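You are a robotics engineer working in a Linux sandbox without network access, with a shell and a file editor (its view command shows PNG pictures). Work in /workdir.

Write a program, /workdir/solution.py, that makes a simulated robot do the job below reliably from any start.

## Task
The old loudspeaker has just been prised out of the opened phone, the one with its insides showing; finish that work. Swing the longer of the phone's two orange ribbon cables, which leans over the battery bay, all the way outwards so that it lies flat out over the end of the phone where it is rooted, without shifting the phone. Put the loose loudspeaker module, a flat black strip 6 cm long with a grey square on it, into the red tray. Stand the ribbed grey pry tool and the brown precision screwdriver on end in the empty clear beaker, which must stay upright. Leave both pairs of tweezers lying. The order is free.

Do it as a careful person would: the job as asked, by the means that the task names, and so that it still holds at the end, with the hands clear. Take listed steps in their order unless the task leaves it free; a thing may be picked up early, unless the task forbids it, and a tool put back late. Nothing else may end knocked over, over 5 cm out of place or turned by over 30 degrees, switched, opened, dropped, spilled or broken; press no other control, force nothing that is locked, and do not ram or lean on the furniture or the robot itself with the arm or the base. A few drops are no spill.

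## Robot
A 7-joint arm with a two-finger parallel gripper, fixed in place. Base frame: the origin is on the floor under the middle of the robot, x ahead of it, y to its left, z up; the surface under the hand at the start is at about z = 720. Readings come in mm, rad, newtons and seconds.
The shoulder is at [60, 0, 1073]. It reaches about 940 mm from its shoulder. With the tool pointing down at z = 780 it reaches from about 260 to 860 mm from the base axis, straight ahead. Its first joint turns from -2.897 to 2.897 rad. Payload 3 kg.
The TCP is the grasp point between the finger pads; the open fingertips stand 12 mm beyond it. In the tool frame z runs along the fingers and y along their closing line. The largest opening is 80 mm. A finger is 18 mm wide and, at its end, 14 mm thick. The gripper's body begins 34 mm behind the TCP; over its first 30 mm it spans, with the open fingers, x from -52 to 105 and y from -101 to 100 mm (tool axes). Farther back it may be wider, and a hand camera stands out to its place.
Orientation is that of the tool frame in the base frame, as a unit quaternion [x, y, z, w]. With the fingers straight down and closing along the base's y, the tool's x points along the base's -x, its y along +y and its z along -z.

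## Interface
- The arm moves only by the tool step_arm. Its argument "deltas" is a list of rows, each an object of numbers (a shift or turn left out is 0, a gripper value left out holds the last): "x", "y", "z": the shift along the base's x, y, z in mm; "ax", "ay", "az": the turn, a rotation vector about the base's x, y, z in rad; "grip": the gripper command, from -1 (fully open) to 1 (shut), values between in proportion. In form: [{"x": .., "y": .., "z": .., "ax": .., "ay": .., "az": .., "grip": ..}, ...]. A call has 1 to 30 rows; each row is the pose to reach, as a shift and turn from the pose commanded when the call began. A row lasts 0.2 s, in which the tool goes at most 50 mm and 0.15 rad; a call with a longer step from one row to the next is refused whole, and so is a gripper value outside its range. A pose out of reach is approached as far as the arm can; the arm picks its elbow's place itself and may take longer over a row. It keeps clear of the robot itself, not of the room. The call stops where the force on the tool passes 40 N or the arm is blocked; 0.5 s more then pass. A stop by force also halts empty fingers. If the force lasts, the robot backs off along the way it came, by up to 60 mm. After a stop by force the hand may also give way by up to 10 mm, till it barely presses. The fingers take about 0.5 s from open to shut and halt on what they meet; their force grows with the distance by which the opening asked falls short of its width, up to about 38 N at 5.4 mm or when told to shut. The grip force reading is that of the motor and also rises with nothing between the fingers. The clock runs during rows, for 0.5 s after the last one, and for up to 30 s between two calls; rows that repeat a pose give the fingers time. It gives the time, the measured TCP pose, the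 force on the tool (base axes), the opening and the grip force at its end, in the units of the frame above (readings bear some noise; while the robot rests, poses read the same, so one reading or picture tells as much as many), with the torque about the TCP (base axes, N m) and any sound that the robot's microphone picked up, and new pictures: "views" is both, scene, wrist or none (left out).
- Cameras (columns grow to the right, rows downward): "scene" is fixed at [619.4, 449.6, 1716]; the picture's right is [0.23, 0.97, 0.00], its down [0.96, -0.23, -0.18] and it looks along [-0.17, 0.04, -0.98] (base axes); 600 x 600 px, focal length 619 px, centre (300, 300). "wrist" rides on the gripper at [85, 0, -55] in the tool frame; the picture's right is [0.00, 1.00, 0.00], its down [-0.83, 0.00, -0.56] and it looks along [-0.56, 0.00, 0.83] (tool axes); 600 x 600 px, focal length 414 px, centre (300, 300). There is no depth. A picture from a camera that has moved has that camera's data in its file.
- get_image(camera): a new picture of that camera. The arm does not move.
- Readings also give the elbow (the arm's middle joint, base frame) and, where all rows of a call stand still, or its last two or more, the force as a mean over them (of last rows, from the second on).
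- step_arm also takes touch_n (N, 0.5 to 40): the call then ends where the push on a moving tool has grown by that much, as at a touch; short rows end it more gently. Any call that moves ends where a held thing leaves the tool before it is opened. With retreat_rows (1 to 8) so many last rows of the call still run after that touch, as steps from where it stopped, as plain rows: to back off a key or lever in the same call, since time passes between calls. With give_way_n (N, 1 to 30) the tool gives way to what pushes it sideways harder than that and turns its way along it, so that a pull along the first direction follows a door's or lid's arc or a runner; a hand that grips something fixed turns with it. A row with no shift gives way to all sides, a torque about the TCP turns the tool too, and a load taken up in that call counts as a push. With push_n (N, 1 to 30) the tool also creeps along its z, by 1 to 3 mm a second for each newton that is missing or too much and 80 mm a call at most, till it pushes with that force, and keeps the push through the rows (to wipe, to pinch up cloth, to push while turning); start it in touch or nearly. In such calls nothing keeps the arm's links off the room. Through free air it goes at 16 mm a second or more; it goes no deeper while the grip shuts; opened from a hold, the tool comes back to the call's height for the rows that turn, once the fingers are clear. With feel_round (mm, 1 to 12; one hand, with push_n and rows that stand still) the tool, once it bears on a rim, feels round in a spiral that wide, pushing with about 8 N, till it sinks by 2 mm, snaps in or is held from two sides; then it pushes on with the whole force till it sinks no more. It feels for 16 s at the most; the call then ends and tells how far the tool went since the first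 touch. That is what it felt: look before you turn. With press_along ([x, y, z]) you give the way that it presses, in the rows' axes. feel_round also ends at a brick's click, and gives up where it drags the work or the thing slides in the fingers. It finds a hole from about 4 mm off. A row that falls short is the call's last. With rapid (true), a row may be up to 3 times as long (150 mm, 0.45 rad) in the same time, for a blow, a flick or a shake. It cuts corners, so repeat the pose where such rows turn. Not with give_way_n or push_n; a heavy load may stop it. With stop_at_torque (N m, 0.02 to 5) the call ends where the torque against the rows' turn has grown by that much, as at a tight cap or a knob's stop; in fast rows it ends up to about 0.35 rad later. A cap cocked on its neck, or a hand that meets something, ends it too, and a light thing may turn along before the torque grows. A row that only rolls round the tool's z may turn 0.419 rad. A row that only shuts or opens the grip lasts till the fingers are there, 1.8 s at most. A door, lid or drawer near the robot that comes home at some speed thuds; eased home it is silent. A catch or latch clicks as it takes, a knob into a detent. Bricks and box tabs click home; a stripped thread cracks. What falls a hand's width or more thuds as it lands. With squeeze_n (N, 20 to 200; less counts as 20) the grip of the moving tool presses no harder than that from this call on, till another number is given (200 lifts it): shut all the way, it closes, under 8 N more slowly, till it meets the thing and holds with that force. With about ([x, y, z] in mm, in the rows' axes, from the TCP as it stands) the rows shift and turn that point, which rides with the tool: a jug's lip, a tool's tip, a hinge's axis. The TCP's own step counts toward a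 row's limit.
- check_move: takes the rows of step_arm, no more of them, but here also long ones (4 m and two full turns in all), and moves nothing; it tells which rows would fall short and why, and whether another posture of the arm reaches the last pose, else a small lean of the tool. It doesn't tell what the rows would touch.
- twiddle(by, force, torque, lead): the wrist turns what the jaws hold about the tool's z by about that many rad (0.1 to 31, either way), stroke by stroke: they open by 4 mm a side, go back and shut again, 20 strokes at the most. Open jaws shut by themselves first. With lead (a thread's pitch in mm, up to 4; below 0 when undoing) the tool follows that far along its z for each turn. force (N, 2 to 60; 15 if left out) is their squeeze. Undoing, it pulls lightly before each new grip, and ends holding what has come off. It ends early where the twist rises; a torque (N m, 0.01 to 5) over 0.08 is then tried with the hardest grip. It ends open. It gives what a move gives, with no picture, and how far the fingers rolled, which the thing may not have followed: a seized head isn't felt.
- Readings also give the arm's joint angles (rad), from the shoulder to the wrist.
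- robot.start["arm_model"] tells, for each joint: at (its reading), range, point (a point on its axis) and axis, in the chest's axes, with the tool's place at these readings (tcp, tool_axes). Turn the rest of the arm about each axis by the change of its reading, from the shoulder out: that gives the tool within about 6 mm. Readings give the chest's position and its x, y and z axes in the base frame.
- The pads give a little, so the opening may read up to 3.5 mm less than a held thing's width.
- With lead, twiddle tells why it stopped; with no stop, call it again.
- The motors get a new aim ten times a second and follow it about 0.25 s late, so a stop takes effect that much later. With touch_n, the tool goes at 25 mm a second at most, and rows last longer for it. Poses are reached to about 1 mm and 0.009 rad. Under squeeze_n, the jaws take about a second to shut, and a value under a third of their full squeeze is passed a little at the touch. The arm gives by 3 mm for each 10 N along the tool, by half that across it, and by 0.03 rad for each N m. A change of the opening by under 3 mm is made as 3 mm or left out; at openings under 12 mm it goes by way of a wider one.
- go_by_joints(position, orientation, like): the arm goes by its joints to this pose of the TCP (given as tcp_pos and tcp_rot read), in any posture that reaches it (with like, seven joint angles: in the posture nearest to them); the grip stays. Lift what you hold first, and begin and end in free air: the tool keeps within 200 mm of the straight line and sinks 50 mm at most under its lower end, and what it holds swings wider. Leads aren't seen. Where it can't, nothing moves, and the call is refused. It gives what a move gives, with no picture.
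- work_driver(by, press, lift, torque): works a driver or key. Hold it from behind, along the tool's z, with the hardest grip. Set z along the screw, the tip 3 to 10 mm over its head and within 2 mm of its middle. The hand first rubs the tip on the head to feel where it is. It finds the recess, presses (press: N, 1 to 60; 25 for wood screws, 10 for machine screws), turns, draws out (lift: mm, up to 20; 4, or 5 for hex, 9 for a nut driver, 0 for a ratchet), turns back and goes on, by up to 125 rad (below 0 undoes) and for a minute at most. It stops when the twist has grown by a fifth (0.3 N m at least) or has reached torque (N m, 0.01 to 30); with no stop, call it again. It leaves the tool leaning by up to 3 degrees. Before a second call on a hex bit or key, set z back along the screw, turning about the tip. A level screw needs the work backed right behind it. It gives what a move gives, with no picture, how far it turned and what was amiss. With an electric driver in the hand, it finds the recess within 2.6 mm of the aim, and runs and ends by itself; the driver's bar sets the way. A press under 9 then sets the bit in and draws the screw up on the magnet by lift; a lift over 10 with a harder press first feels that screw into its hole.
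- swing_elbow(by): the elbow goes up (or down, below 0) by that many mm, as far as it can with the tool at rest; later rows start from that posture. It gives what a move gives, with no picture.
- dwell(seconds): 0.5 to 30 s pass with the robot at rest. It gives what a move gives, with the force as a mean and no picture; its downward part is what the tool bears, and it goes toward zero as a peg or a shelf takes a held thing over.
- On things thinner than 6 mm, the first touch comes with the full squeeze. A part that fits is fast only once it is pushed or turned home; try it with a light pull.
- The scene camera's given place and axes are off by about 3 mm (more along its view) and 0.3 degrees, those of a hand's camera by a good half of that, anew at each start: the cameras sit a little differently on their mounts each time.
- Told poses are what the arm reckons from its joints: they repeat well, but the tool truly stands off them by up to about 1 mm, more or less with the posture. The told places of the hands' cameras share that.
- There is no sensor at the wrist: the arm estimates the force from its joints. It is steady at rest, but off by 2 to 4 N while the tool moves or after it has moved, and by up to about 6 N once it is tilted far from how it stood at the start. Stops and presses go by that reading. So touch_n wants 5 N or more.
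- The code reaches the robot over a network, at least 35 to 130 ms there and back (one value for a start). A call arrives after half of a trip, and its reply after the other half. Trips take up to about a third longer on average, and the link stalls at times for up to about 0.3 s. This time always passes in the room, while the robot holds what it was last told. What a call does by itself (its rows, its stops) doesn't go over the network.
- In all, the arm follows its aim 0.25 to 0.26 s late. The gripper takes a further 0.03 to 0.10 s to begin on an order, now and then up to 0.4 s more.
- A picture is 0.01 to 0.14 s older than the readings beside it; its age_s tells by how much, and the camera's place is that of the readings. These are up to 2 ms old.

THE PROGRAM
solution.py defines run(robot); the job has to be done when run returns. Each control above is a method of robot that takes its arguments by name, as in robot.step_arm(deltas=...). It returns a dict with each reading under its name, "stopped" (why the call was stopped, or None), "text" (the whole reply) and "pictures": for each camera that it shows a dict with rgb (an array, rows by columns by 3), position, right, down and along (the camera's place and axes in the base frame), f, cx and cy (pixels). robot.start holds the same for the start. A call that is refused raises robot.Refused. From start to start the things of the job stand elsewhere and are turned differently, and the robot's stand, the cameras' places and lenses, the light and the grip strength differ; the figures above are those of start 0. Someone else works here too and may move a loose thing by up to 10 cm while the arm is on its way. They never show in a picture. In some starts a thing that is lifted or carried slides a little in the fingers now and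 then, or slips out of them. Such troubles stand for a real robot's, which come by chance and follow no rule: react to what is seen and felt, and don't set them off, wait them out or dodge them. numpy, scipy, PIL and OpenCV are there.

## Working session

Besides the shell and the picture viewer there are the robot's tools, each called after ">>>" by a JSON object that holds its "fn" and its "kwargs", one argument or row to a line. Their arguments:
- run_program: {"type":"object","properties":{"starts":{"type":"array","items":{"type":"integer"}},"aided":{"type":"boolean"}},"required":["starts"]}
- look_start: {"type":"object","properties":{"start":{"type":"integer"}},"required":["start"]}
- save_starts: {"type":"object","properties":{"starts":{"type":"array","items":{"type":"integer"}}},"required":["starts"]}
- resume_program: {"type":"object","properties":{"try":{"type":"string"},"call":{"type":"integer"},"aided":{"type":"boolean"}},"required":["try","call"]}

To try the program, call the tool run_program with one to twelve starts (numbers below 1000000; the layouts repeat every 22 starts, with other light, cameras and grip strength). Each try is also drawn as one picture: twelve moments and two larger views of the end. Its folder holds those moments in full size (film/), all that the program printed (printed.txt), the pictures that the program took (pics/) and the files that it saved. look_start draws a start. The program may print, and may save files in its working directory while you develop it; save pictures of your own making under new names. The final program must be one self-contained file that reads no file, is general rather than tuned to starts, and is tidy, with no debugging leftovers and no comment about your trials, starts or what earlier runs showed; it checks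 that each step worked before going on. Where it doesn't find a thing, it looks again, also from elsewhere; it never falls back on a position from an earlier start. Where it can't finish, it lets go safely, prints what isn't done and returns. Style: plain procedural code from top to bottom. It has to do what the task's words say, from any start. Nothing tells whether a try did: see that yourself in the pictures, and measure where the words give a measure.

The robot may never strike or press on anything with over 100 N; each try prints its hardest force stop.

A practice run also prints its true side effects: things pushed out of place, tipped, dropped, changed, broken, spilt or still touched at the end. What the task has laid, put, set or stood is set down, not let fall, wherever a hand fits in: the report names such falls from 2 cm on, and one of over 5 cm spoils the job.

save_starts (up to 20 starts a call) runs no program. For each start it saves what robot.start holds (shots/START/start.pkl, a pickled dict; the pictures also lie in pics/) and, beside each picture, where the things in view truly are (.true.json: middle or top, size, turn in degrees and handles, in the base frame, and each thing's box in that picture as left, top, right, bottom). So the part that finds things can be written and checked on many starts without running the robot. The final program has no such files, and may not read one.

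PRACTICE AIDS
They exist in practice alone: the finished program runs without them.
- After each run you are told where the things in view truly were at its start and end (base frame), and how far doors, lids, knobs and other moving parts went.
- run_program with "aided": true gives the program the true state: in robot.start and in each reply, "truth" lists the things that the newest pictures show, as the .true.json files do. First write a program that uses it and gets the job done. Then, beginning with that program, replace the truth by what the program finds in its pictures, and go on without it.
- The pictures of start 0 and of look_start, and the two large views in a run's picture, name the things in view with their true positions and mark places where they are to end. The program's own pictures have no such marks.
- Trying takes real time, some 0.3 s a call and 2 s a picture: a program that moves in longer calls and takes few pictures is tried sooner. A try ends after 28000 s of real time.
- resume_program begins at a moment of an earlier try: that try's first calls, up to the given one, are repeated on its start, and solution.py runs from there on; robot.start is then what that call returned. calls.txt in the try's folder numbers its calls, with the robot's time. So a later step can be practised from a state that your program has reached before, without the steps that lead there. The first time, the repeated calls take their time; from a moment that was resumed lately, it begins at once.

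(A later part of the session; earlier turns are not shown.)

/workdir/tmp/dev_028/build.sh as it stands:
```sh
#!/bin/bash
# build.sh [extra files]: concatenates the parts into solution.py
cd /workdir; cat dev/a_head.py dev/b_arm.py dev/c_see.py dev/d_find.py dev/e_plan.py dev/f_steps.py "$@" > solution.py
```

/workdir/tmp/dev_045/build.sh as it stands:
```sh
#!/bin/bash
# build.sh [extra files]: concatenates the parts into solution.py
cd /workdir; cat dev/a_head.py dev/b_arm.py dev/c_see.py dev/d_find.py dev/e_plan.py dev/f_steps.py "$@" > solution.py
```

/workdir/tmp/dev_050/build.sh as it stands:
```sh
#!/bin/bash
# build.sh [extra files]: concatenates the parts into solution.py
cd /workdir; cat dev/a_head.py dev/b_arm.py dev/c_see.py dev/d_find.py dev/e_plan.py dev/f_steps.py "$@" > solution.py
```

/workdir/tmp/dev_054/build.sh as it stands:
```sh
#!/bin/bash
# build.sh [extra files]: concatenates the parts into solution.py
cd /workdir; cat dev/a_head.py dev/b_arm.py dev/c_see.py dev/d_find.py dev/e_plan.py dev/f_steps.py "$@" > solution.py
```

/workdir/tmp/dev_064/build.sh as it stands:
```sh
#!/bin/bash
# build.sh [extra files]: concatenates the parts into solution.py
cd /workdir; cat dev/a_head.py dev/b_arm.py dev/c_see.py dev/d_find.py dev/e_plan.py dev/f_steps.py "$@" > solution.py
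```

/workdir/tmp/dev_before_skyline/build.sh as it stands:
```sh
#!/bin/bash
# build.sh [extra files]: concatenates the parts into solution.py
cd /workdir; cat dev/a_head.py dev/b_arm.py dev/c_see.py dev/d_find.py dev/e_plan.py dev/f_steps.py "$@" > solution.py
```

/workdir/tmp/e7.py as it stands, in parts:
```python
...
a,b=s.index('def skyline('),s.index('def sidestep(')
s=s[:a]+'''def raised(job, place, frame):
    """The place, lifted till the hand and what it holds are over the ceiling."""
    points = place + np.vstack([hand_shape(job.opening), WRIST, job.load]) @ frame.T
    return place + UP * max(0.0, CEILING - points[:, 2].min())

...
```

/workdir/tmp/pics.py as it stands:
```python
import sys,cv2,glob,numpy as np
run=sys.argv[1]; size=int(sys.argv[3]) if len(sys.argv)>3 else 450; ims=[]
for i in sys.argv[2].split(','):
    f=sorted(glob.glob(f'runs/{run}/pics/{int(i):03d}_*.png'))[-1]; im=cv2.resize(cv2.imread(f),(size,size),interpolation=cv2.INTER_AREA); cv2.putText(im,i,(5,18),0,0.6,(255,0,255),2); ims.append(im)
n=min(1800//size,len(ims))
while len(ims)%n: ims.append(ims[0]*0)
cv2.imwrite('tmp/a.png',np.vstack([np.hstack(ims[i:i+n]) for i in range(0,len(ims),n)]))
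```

>>> {"fn": "resume_program", "kwargs": {
  "try": "074_start187",
  "call": 31
}}

```text
start 187: the program ran to its end; ended at 91 s after 2 calls; force stops 0; side effects: speaker is still touched; picture: runs/075_start187/film.png
truly, at the start (base frame, mm): wide orange flat cable middle [471.0, 400.0, 734.0], turned to 158.0 degrees (shut 0.0, open 180.0); old loudspeaker module middle [587.0, 450.0, 722.0], turned -90.0 degrees; red job tray middle [685.0, 280.0, 745.0], turned -90.0 degrees; ribbed pry tool middle [451.0, 635.0, 724.0], turned 171.0 degrees; clear water beaker middle [675.0, 487.0, 778.0], turned 51.0 degrees; precision screwdriver middle [489.0, 594.0, 726.0], turned -37.0 degrees
truly, at the end (base frame, mm): old loudspeaker module middle [590.0, 436.0, 722.0], turned -96.0 degrees; red job tray middle [685.0, 280.0, 745.0], turned -90.0 degrees; ribbed pry tool middle [451.0, 635.0, 724.0], turned 171.0 degrees; clear water beaker middle [675.0, 487.0, 778.0], turned 51.0 degrees; precision screwdriver middle [489.0, 594.0, 726.0], turned -37.0 degrees; small steel bracket middle [542.0, 470.0, 720.0], turned -90.0 degrees; front camera module middle [530.0, 406.0, 722.0], turned -57.0 degrees; tiny black screw middle [554.0, 387.0, 721.0], turned -48.0 degrees; tiny black screw middle [500.0, 489.0, 721.0], turned -157.0 degrees; white pry card middle [569.0, 563.0, 720.0], turned -90.0 degrees; opened phone middle [446.0, 433.0, 724.0], turned -92.0 degrees; sim eject pin middle [517.0, 606.0, 720.0], turned -90.0 degrees; fine tweezer leaf middle [435.0, 568.0, 724.0], turned to 8.2 degrees (shut 0.0, open 8.0); old phone battery middle [508.0, 284.0, 722.0], turned -136.0 degrees; fine tweezers middle [443.0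, 575.0, 724.0], turned 1.0 degrees; old phone battery pull tab middle [537.0, 256.0, 722.0], turned to -9.0 degrees (shut -9.0, open 180.0)
truly, parts that move: wide orange flat cable turns from 0 (shut) to 180 (open) degrees: 158 at the start, -0 to 158 on the way, -0 at the end; short brown flat cable turns from 0 (shut) to 100 (open) degrees: -0 at the start, -0 to -0 on the way, -0 at the end; wide cable middle turns from -25 (shut) to 1 (open) degrees: -7.1 at the start, -25 to -0 on the way, -0 at the end; wide cable plug turns from -25 (shut) to 1 (open) degrees: -11 at the start, -25 to -6.3 on the way, -6.3 at the end; old phone battery pull tab turns from -9 (shut) to 180 (open) degrees: -9 at the start, -9 to -9 on the way, -9 at the end; swivel cap turns from 0 (shut) to 360 (open) degrees: 0 at the start, 0 to 0 on the way, 0 at the end; fine tweezer leaf turns from 0 (shut) to 8 (open) degrees: 8.2 at the start, 8.2 to 8.2 on the way, 8.2 at the end; perforated tweezer leaf turns from 0 (shut) to 2 (open) degrees: 1.7 at the start, 1.7 to 1.7 on the way, 1.7 at the end
[[-0.91, 0.25, 0.33], [0.24, 0.97, -0.08], [-0.34, 0.01, -0.94]] [563.1, 450.3, 736.7] [-1.3, -0.1, 6.6] 0.0 28.4 None
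[563.2, 450.3, 736.6] [-0.9, 0.0, 6.6] 0.0 28.5 None
[563.3, 450.3, 736.6] [-0.8, 0.2, 6.7] 0.0 28.7 None
```

>>> {"fn": "resume_program", "kwargs": {
  "try": "074_start187",
  "call": 49
}}

```text
start 187: the program ran to its end; ended at 135 s after 2 calls; force stops 1, the hardest at 40 N; side effects: speaker is still touched; picture: runs/076_start187/film.png
truly, at the start (base frame, mm): wide orange flat cable middle [471.0, 400.0, 734.0], turned to 158.0 degrees (shut 0.0, open 180.0); old loudspeaker module middle [587.0, 450.0, 722.0], turned -90.0 degrees; red job tray middle [685.0, 280.0, 745.0], turned -90.0 degrees; ribbed pry tool middle [451.0, 635.0, 724.0], turned 171.0 degrees; clear water beaker middle [675.0, 487.0, 778.0], turned 51.0 degrees; precision screwdriver middle [489.0, 594.0, 726.0], turned -37.0 degrees
truly, at the end (base frame, mm): old loudspeaker module middle [590.0, 434.0, 722.0], turned -102.0 degrees; red job tray middle [685.0, 280.0, 745.0], turned -90.0 degrees; ribbed pry tool middle [451.0, 635.0, 724.0], turned 171.0 degrees; clear water beaker middle [675.0, 487.0, 778.0], turned 51.0 degrees; precision screwdriver middle [489.0, 594.0, 726.0], turned -37.0 degrees; small steel bracket middle [542.0, 470.0, 720.0], turned -90.0 degrees; tiny black screw middle [554.0, 387.0, 721.0], turned -48.0 degrees; opened phone middle [446.0, 433.0, 724.0], turned -92.0 degrees; white pry card middle [569.0, 563.0, 720.0], turned -90.0 degrees; short brown flat cable middle [421.0, 406.0, 723.0], turned to -0.0 degrees (shut 0.0, open 100.0); sim eject pin middle [517.0, 606.0, 720.0], turned -90.0 degrees; old phone battery pull tab middle [537.0, 256.0, 722.0], turned to -9.0 degrees (shut -9.0, open 180.0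); fine tweezer leaf middle [435.0, 568.0, 724.0], turned to 8.2 degrees (shut 0.0, open 8.0); fine tweezers middle [443.0, 575.0, 724.0], turned 1.0 degrees; blue flux box middle [611.0, 644.0, 750.0], turned -46.0 degrees; perforated tweezer leaf middle [441.0, 607.0, 726.0], turned to 1.7 degrees (shut 0.0, open 2.0)
truly, parts that move: wide orange flat cable turns from 0 (shut) to 180 (open) degrees: 158 at the start, 158 to 158 on the way, 158 at the end; fine tweezer leaf turns from 0 (shut) to 8 (open) degrees: 8.2 at the start, 8.2 to 8.2 on the way, 8.2 at the end; old phone battery pull tab turns from -9 (shut) to 180 (open) degrees: -9 at the start, -9 to -9 on the way, -9 at the end; ports drawer slides from 0 (shut) to 105 (open) mm: 0 at the start, 0 to 0 on the way, 0 at the end; cameras drawer slides from 0 (shut) to 105 (open) mm: 0 at the start, 0 to 0 on the way, 0 at the end; short brown flat cable turns from 0 (shut) to 100 (open) degrees: -0 at the start, -0 to -0 on the way, -0 at the end; perforated tweezer leaf turns from 0 (shut) to 2 (open) degrees: 1.7 at the start, 1.7 to 1.7 on the way, 1.7 at the end
[[0.91, -0.24, 0.33], [-0.22, -0.97, -0.08], [0.34, -0.0, -0.94]] [567.4, 438.4, 734.8] [-3.2, -0.5, 6.5] 19.9 36.7 stopped in row 1: the force on the tool passed its limit at 40 N (the readings are from after the stop); the commanded pose is now the measured one
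[567.4, 438.4, 734.8] [-1.0, 0.2, 3.1] 19.6 36.8 None
[567.4, 438.5, 734.8] [-0.9, 0.2, 3.1] 19.6 37.0 None
```

```bash
cd /workdir && dev/build.sh && cmp solution.py tmp/solution_064.py && echo restored
```

```text
restored
```

```bash
cd /workdir && for s in 183 190 186 188; do echo $s; ls runs/074_start$s/pics/*.png | xargs -n1 basename | head -30 | tr '\n' ' '; echo; done; ls runs/074_start183/film | tr '\n' ' '
python3 - <<'E'
import cv2,glob,numpy as np
ims=[]
for s in range(180,191):
    f=sorted(glob.glob(f'runs/074_start{s}/pics/*_wrist.png'))
    for p in (f[-4],f[-1]):
        im=cv2.resize(cv2.imread(p),(300,300),interpolation=cv2.INTER_AREA); cv2.putText(im,str(s),(5,18),0,0.6,(255,0,255),2); ims.append(im)
while len(ims)%6: ims.append(ims[0]*0)
cv2.imwrite('tmp/b.png',np.vstack([np.hstack(ims[i:i+6]) for i in range(0,len(ims),6)]))
E
```

```text
183
000_scene.png 000_wrist.png 002_scene.png 005_wrist.png 008_wrist.png 012_wrist.png 024_wrist.png 027_scene.png 030_wrist.png 032_wrist.png 038_wrist.png 049_wrist.png 052_scene.png 055_wrist.png 057_wrist.png 061_wrist.png 079_wrist.png 082_scene.png 085_wrist.png 089_wrist.png 094_wrist.png 108_wrist.png 113_wrist.png 119_wrist.png 125_wrist.png 133_wrist.png 135_scene.png 138_wrist.png 143_wrist.png 148_wrist.png 
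190
000_scene.png 000_wrist.png 002_scene.png 005_wrist.png 008_wrist.png 012_wrist.png 024_wrist.png 027_scene.png 030_wrist.png 032_wrist.png 037_wrist.png 049_wrist.png 052_scene.png 055_wrist.png 057_wrist.png 061_wrist.png 073_wrist.png 075_scene.png 078_wrist.png 080_wrist.png 084_wrist.png 102_wrist.png 104_scene.png 107_wrist.png 111_wrist.png 116_wrist.png 129_wrist.png 134_wrist.png 139_wrist.png 145_wrist.png 
186
000_scene.png 000_wrist.png 002_scene.png 005_wrist.png 008_wrist.png 012_wrist.png 024_wrist.png 028_scene.png 031_wrist.png 034_wrist.png 040_wrist.png 054_wrist.png 057_scene.png 060_wrist.png 062_wrist.png 066_wrist.png 081_wrist.png 083_scene.png 086_wrist.png 090_wrist.png 096_wrist.png 110_wrist.png 115_wrist.png 120_wrist.png 129_wrist.png 133_wrist.png 135_wrist.png 137_wrist.png 140_scene.png 142_wrist.png 
188
000_scene.png 000_wrist.png 002_scene.png 005_wrist.png 007_wrist.png 011_wrist.png 023_wrist.png 026_scene.png 029_wrist.png 032_wrist.png 038_wrist.png 050_wrist.png 053_scene.png 056_wrist.png 058_wrist.png 062_wrist.png 080_wrist.png 083_scene.png 086_wrist.png 090_wrist.png 095_wrist.png 110_wrist.png 115_wrist.png 121_wrist.png 127_wrist.png 134_wrist.png 137_scene.png 140_wrist.png 145_wrist.png 150_wrist.png 
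00_0s.png 01_24s.png 02_43s.png 03_67s.png 04_98s.png 05_132s.png 06_158s.png 07_200s.png 08_256s.png 09_306s.png 10_361s.png 11_427s.png xargs: basename: terminated by signal 13
xargs: basename: terminated by signal 13
xargs: basename: terminated by signal 13
xargs: basename: terminated by signal 13
```

View /workdir/tmp/b.png

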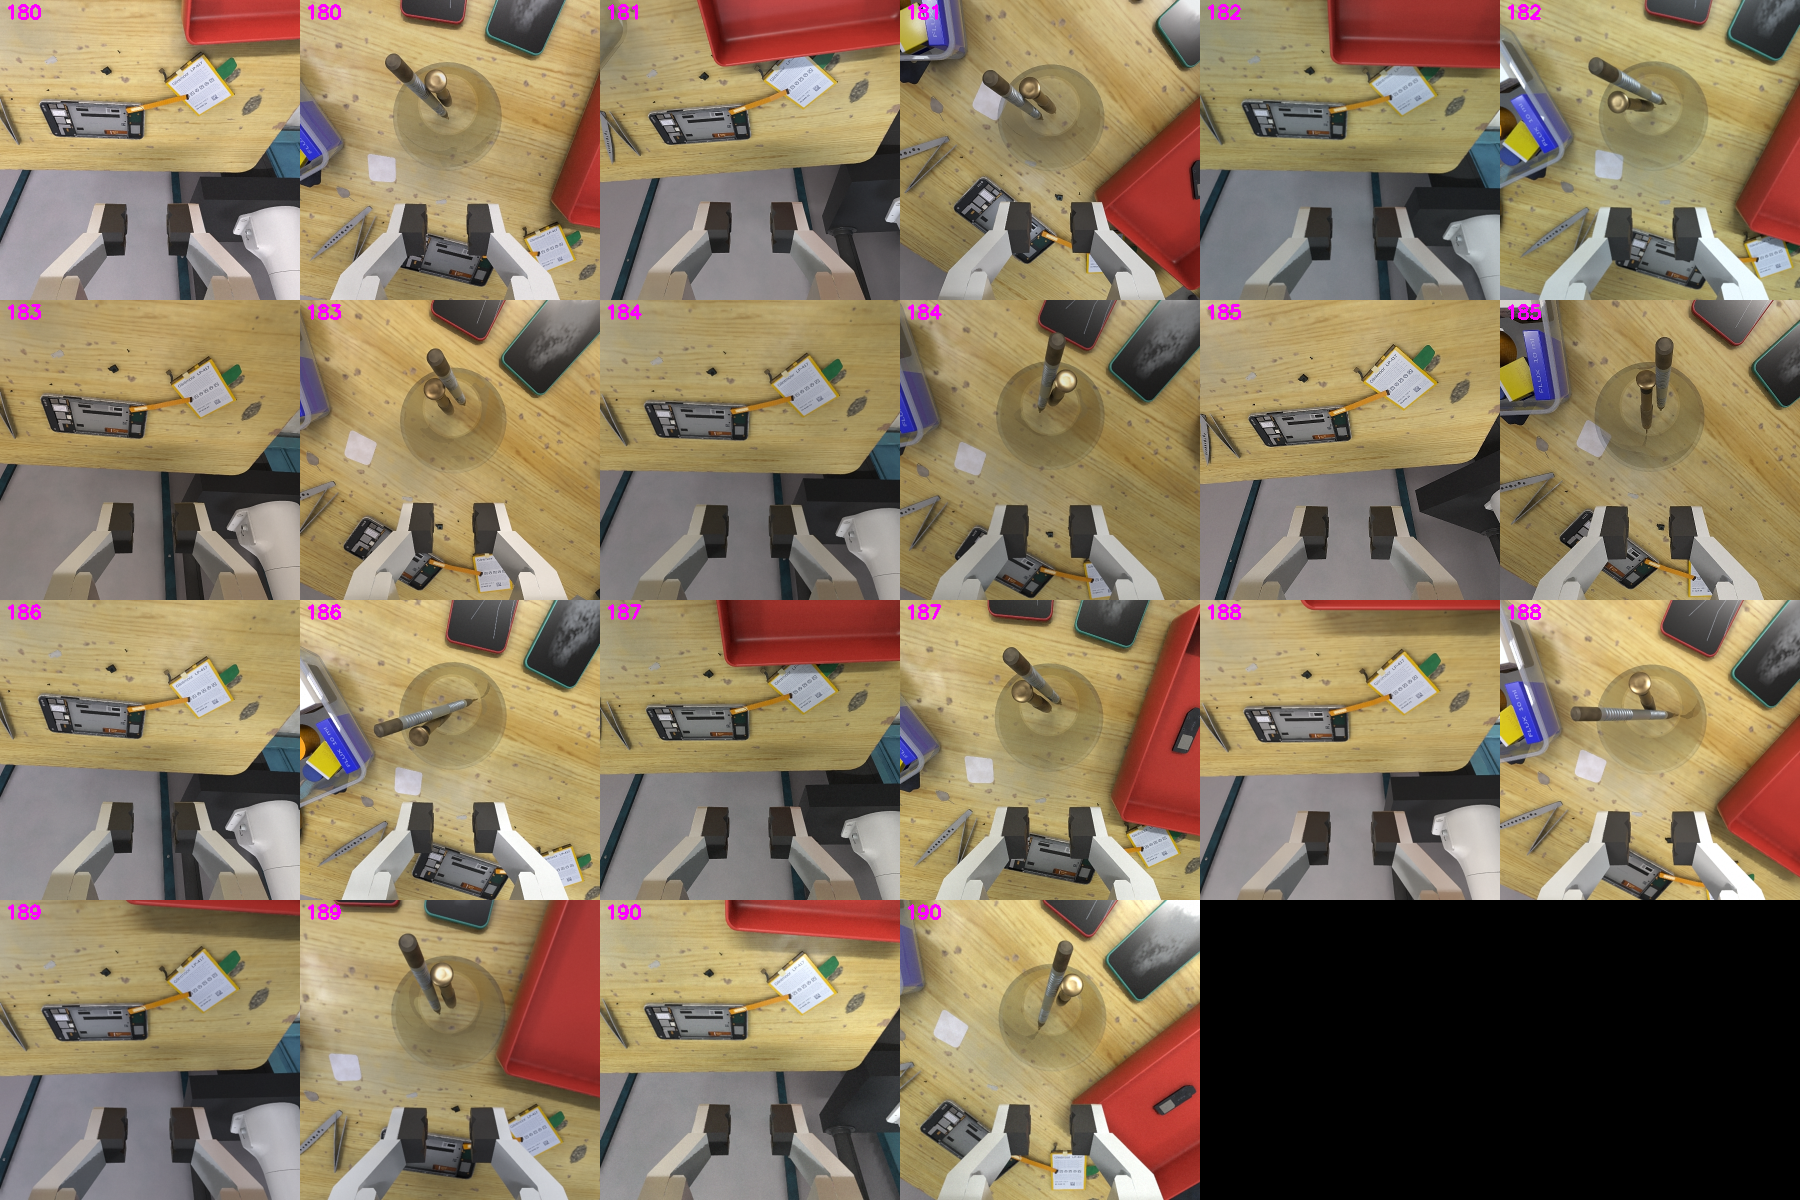

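```bash
cd /workdir && python3 tmp/pics.py 074_start183 27,38,52,57 400 && cp tmp/a.png tmp/c.png && python3 tmp/pics.py 074_start190 52,61,75,80 400 && python3 -c "
import cv2,numpy as np
cv2.imwrite('tmp/a.png',np.vstack([cv2.imread('tmp/c.png'),cv2.imread('tmp/a.png')]))"
```

```text
(no output)
```

View /workdir/tmp/a.png

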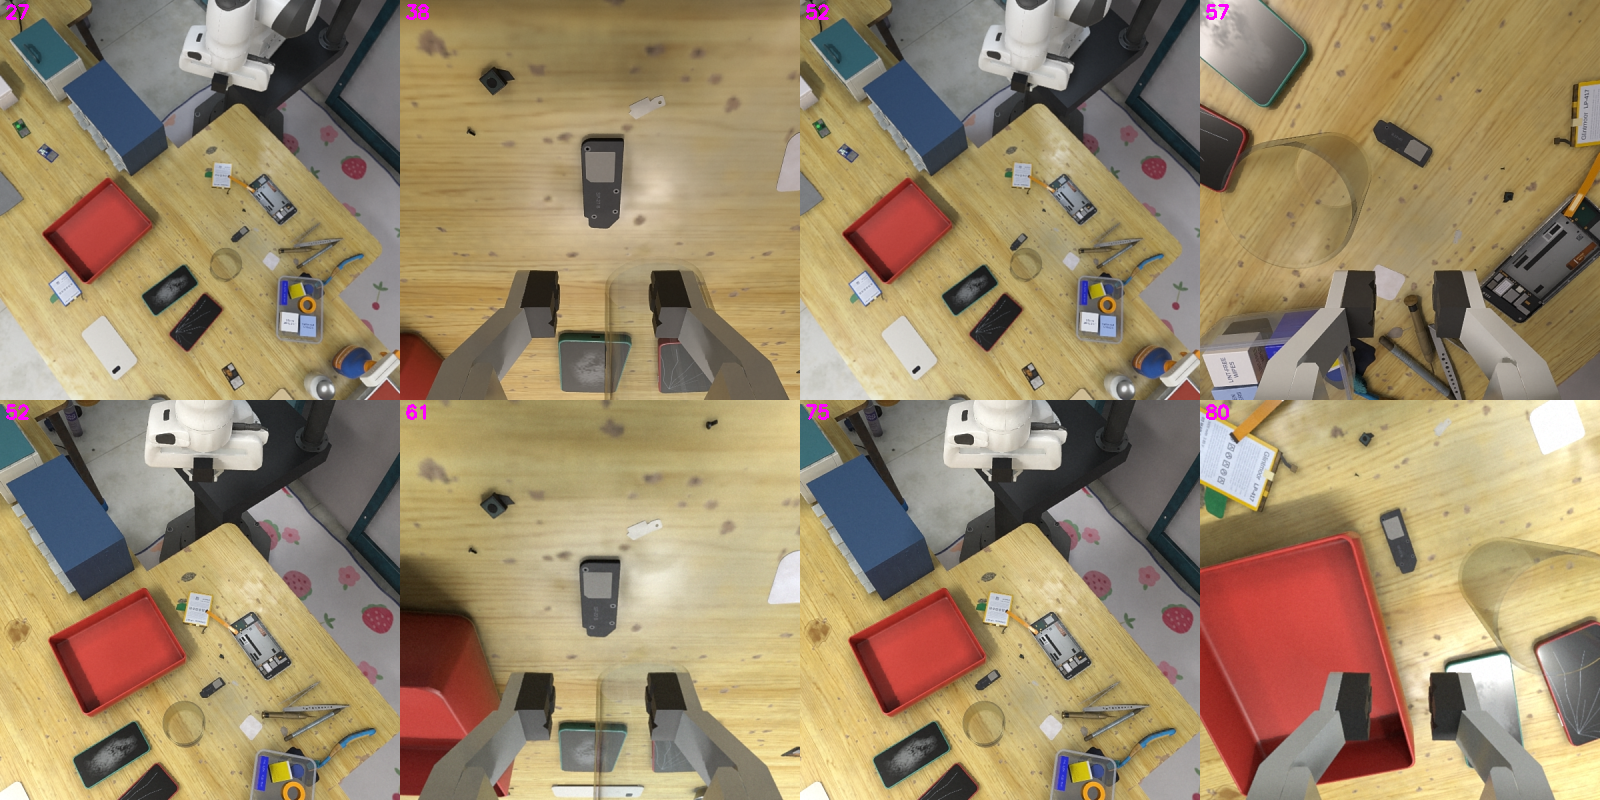

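```bash
cd /workdir && cmp solution.py tmp/solution_064.py && echo same
```

```text
same
```

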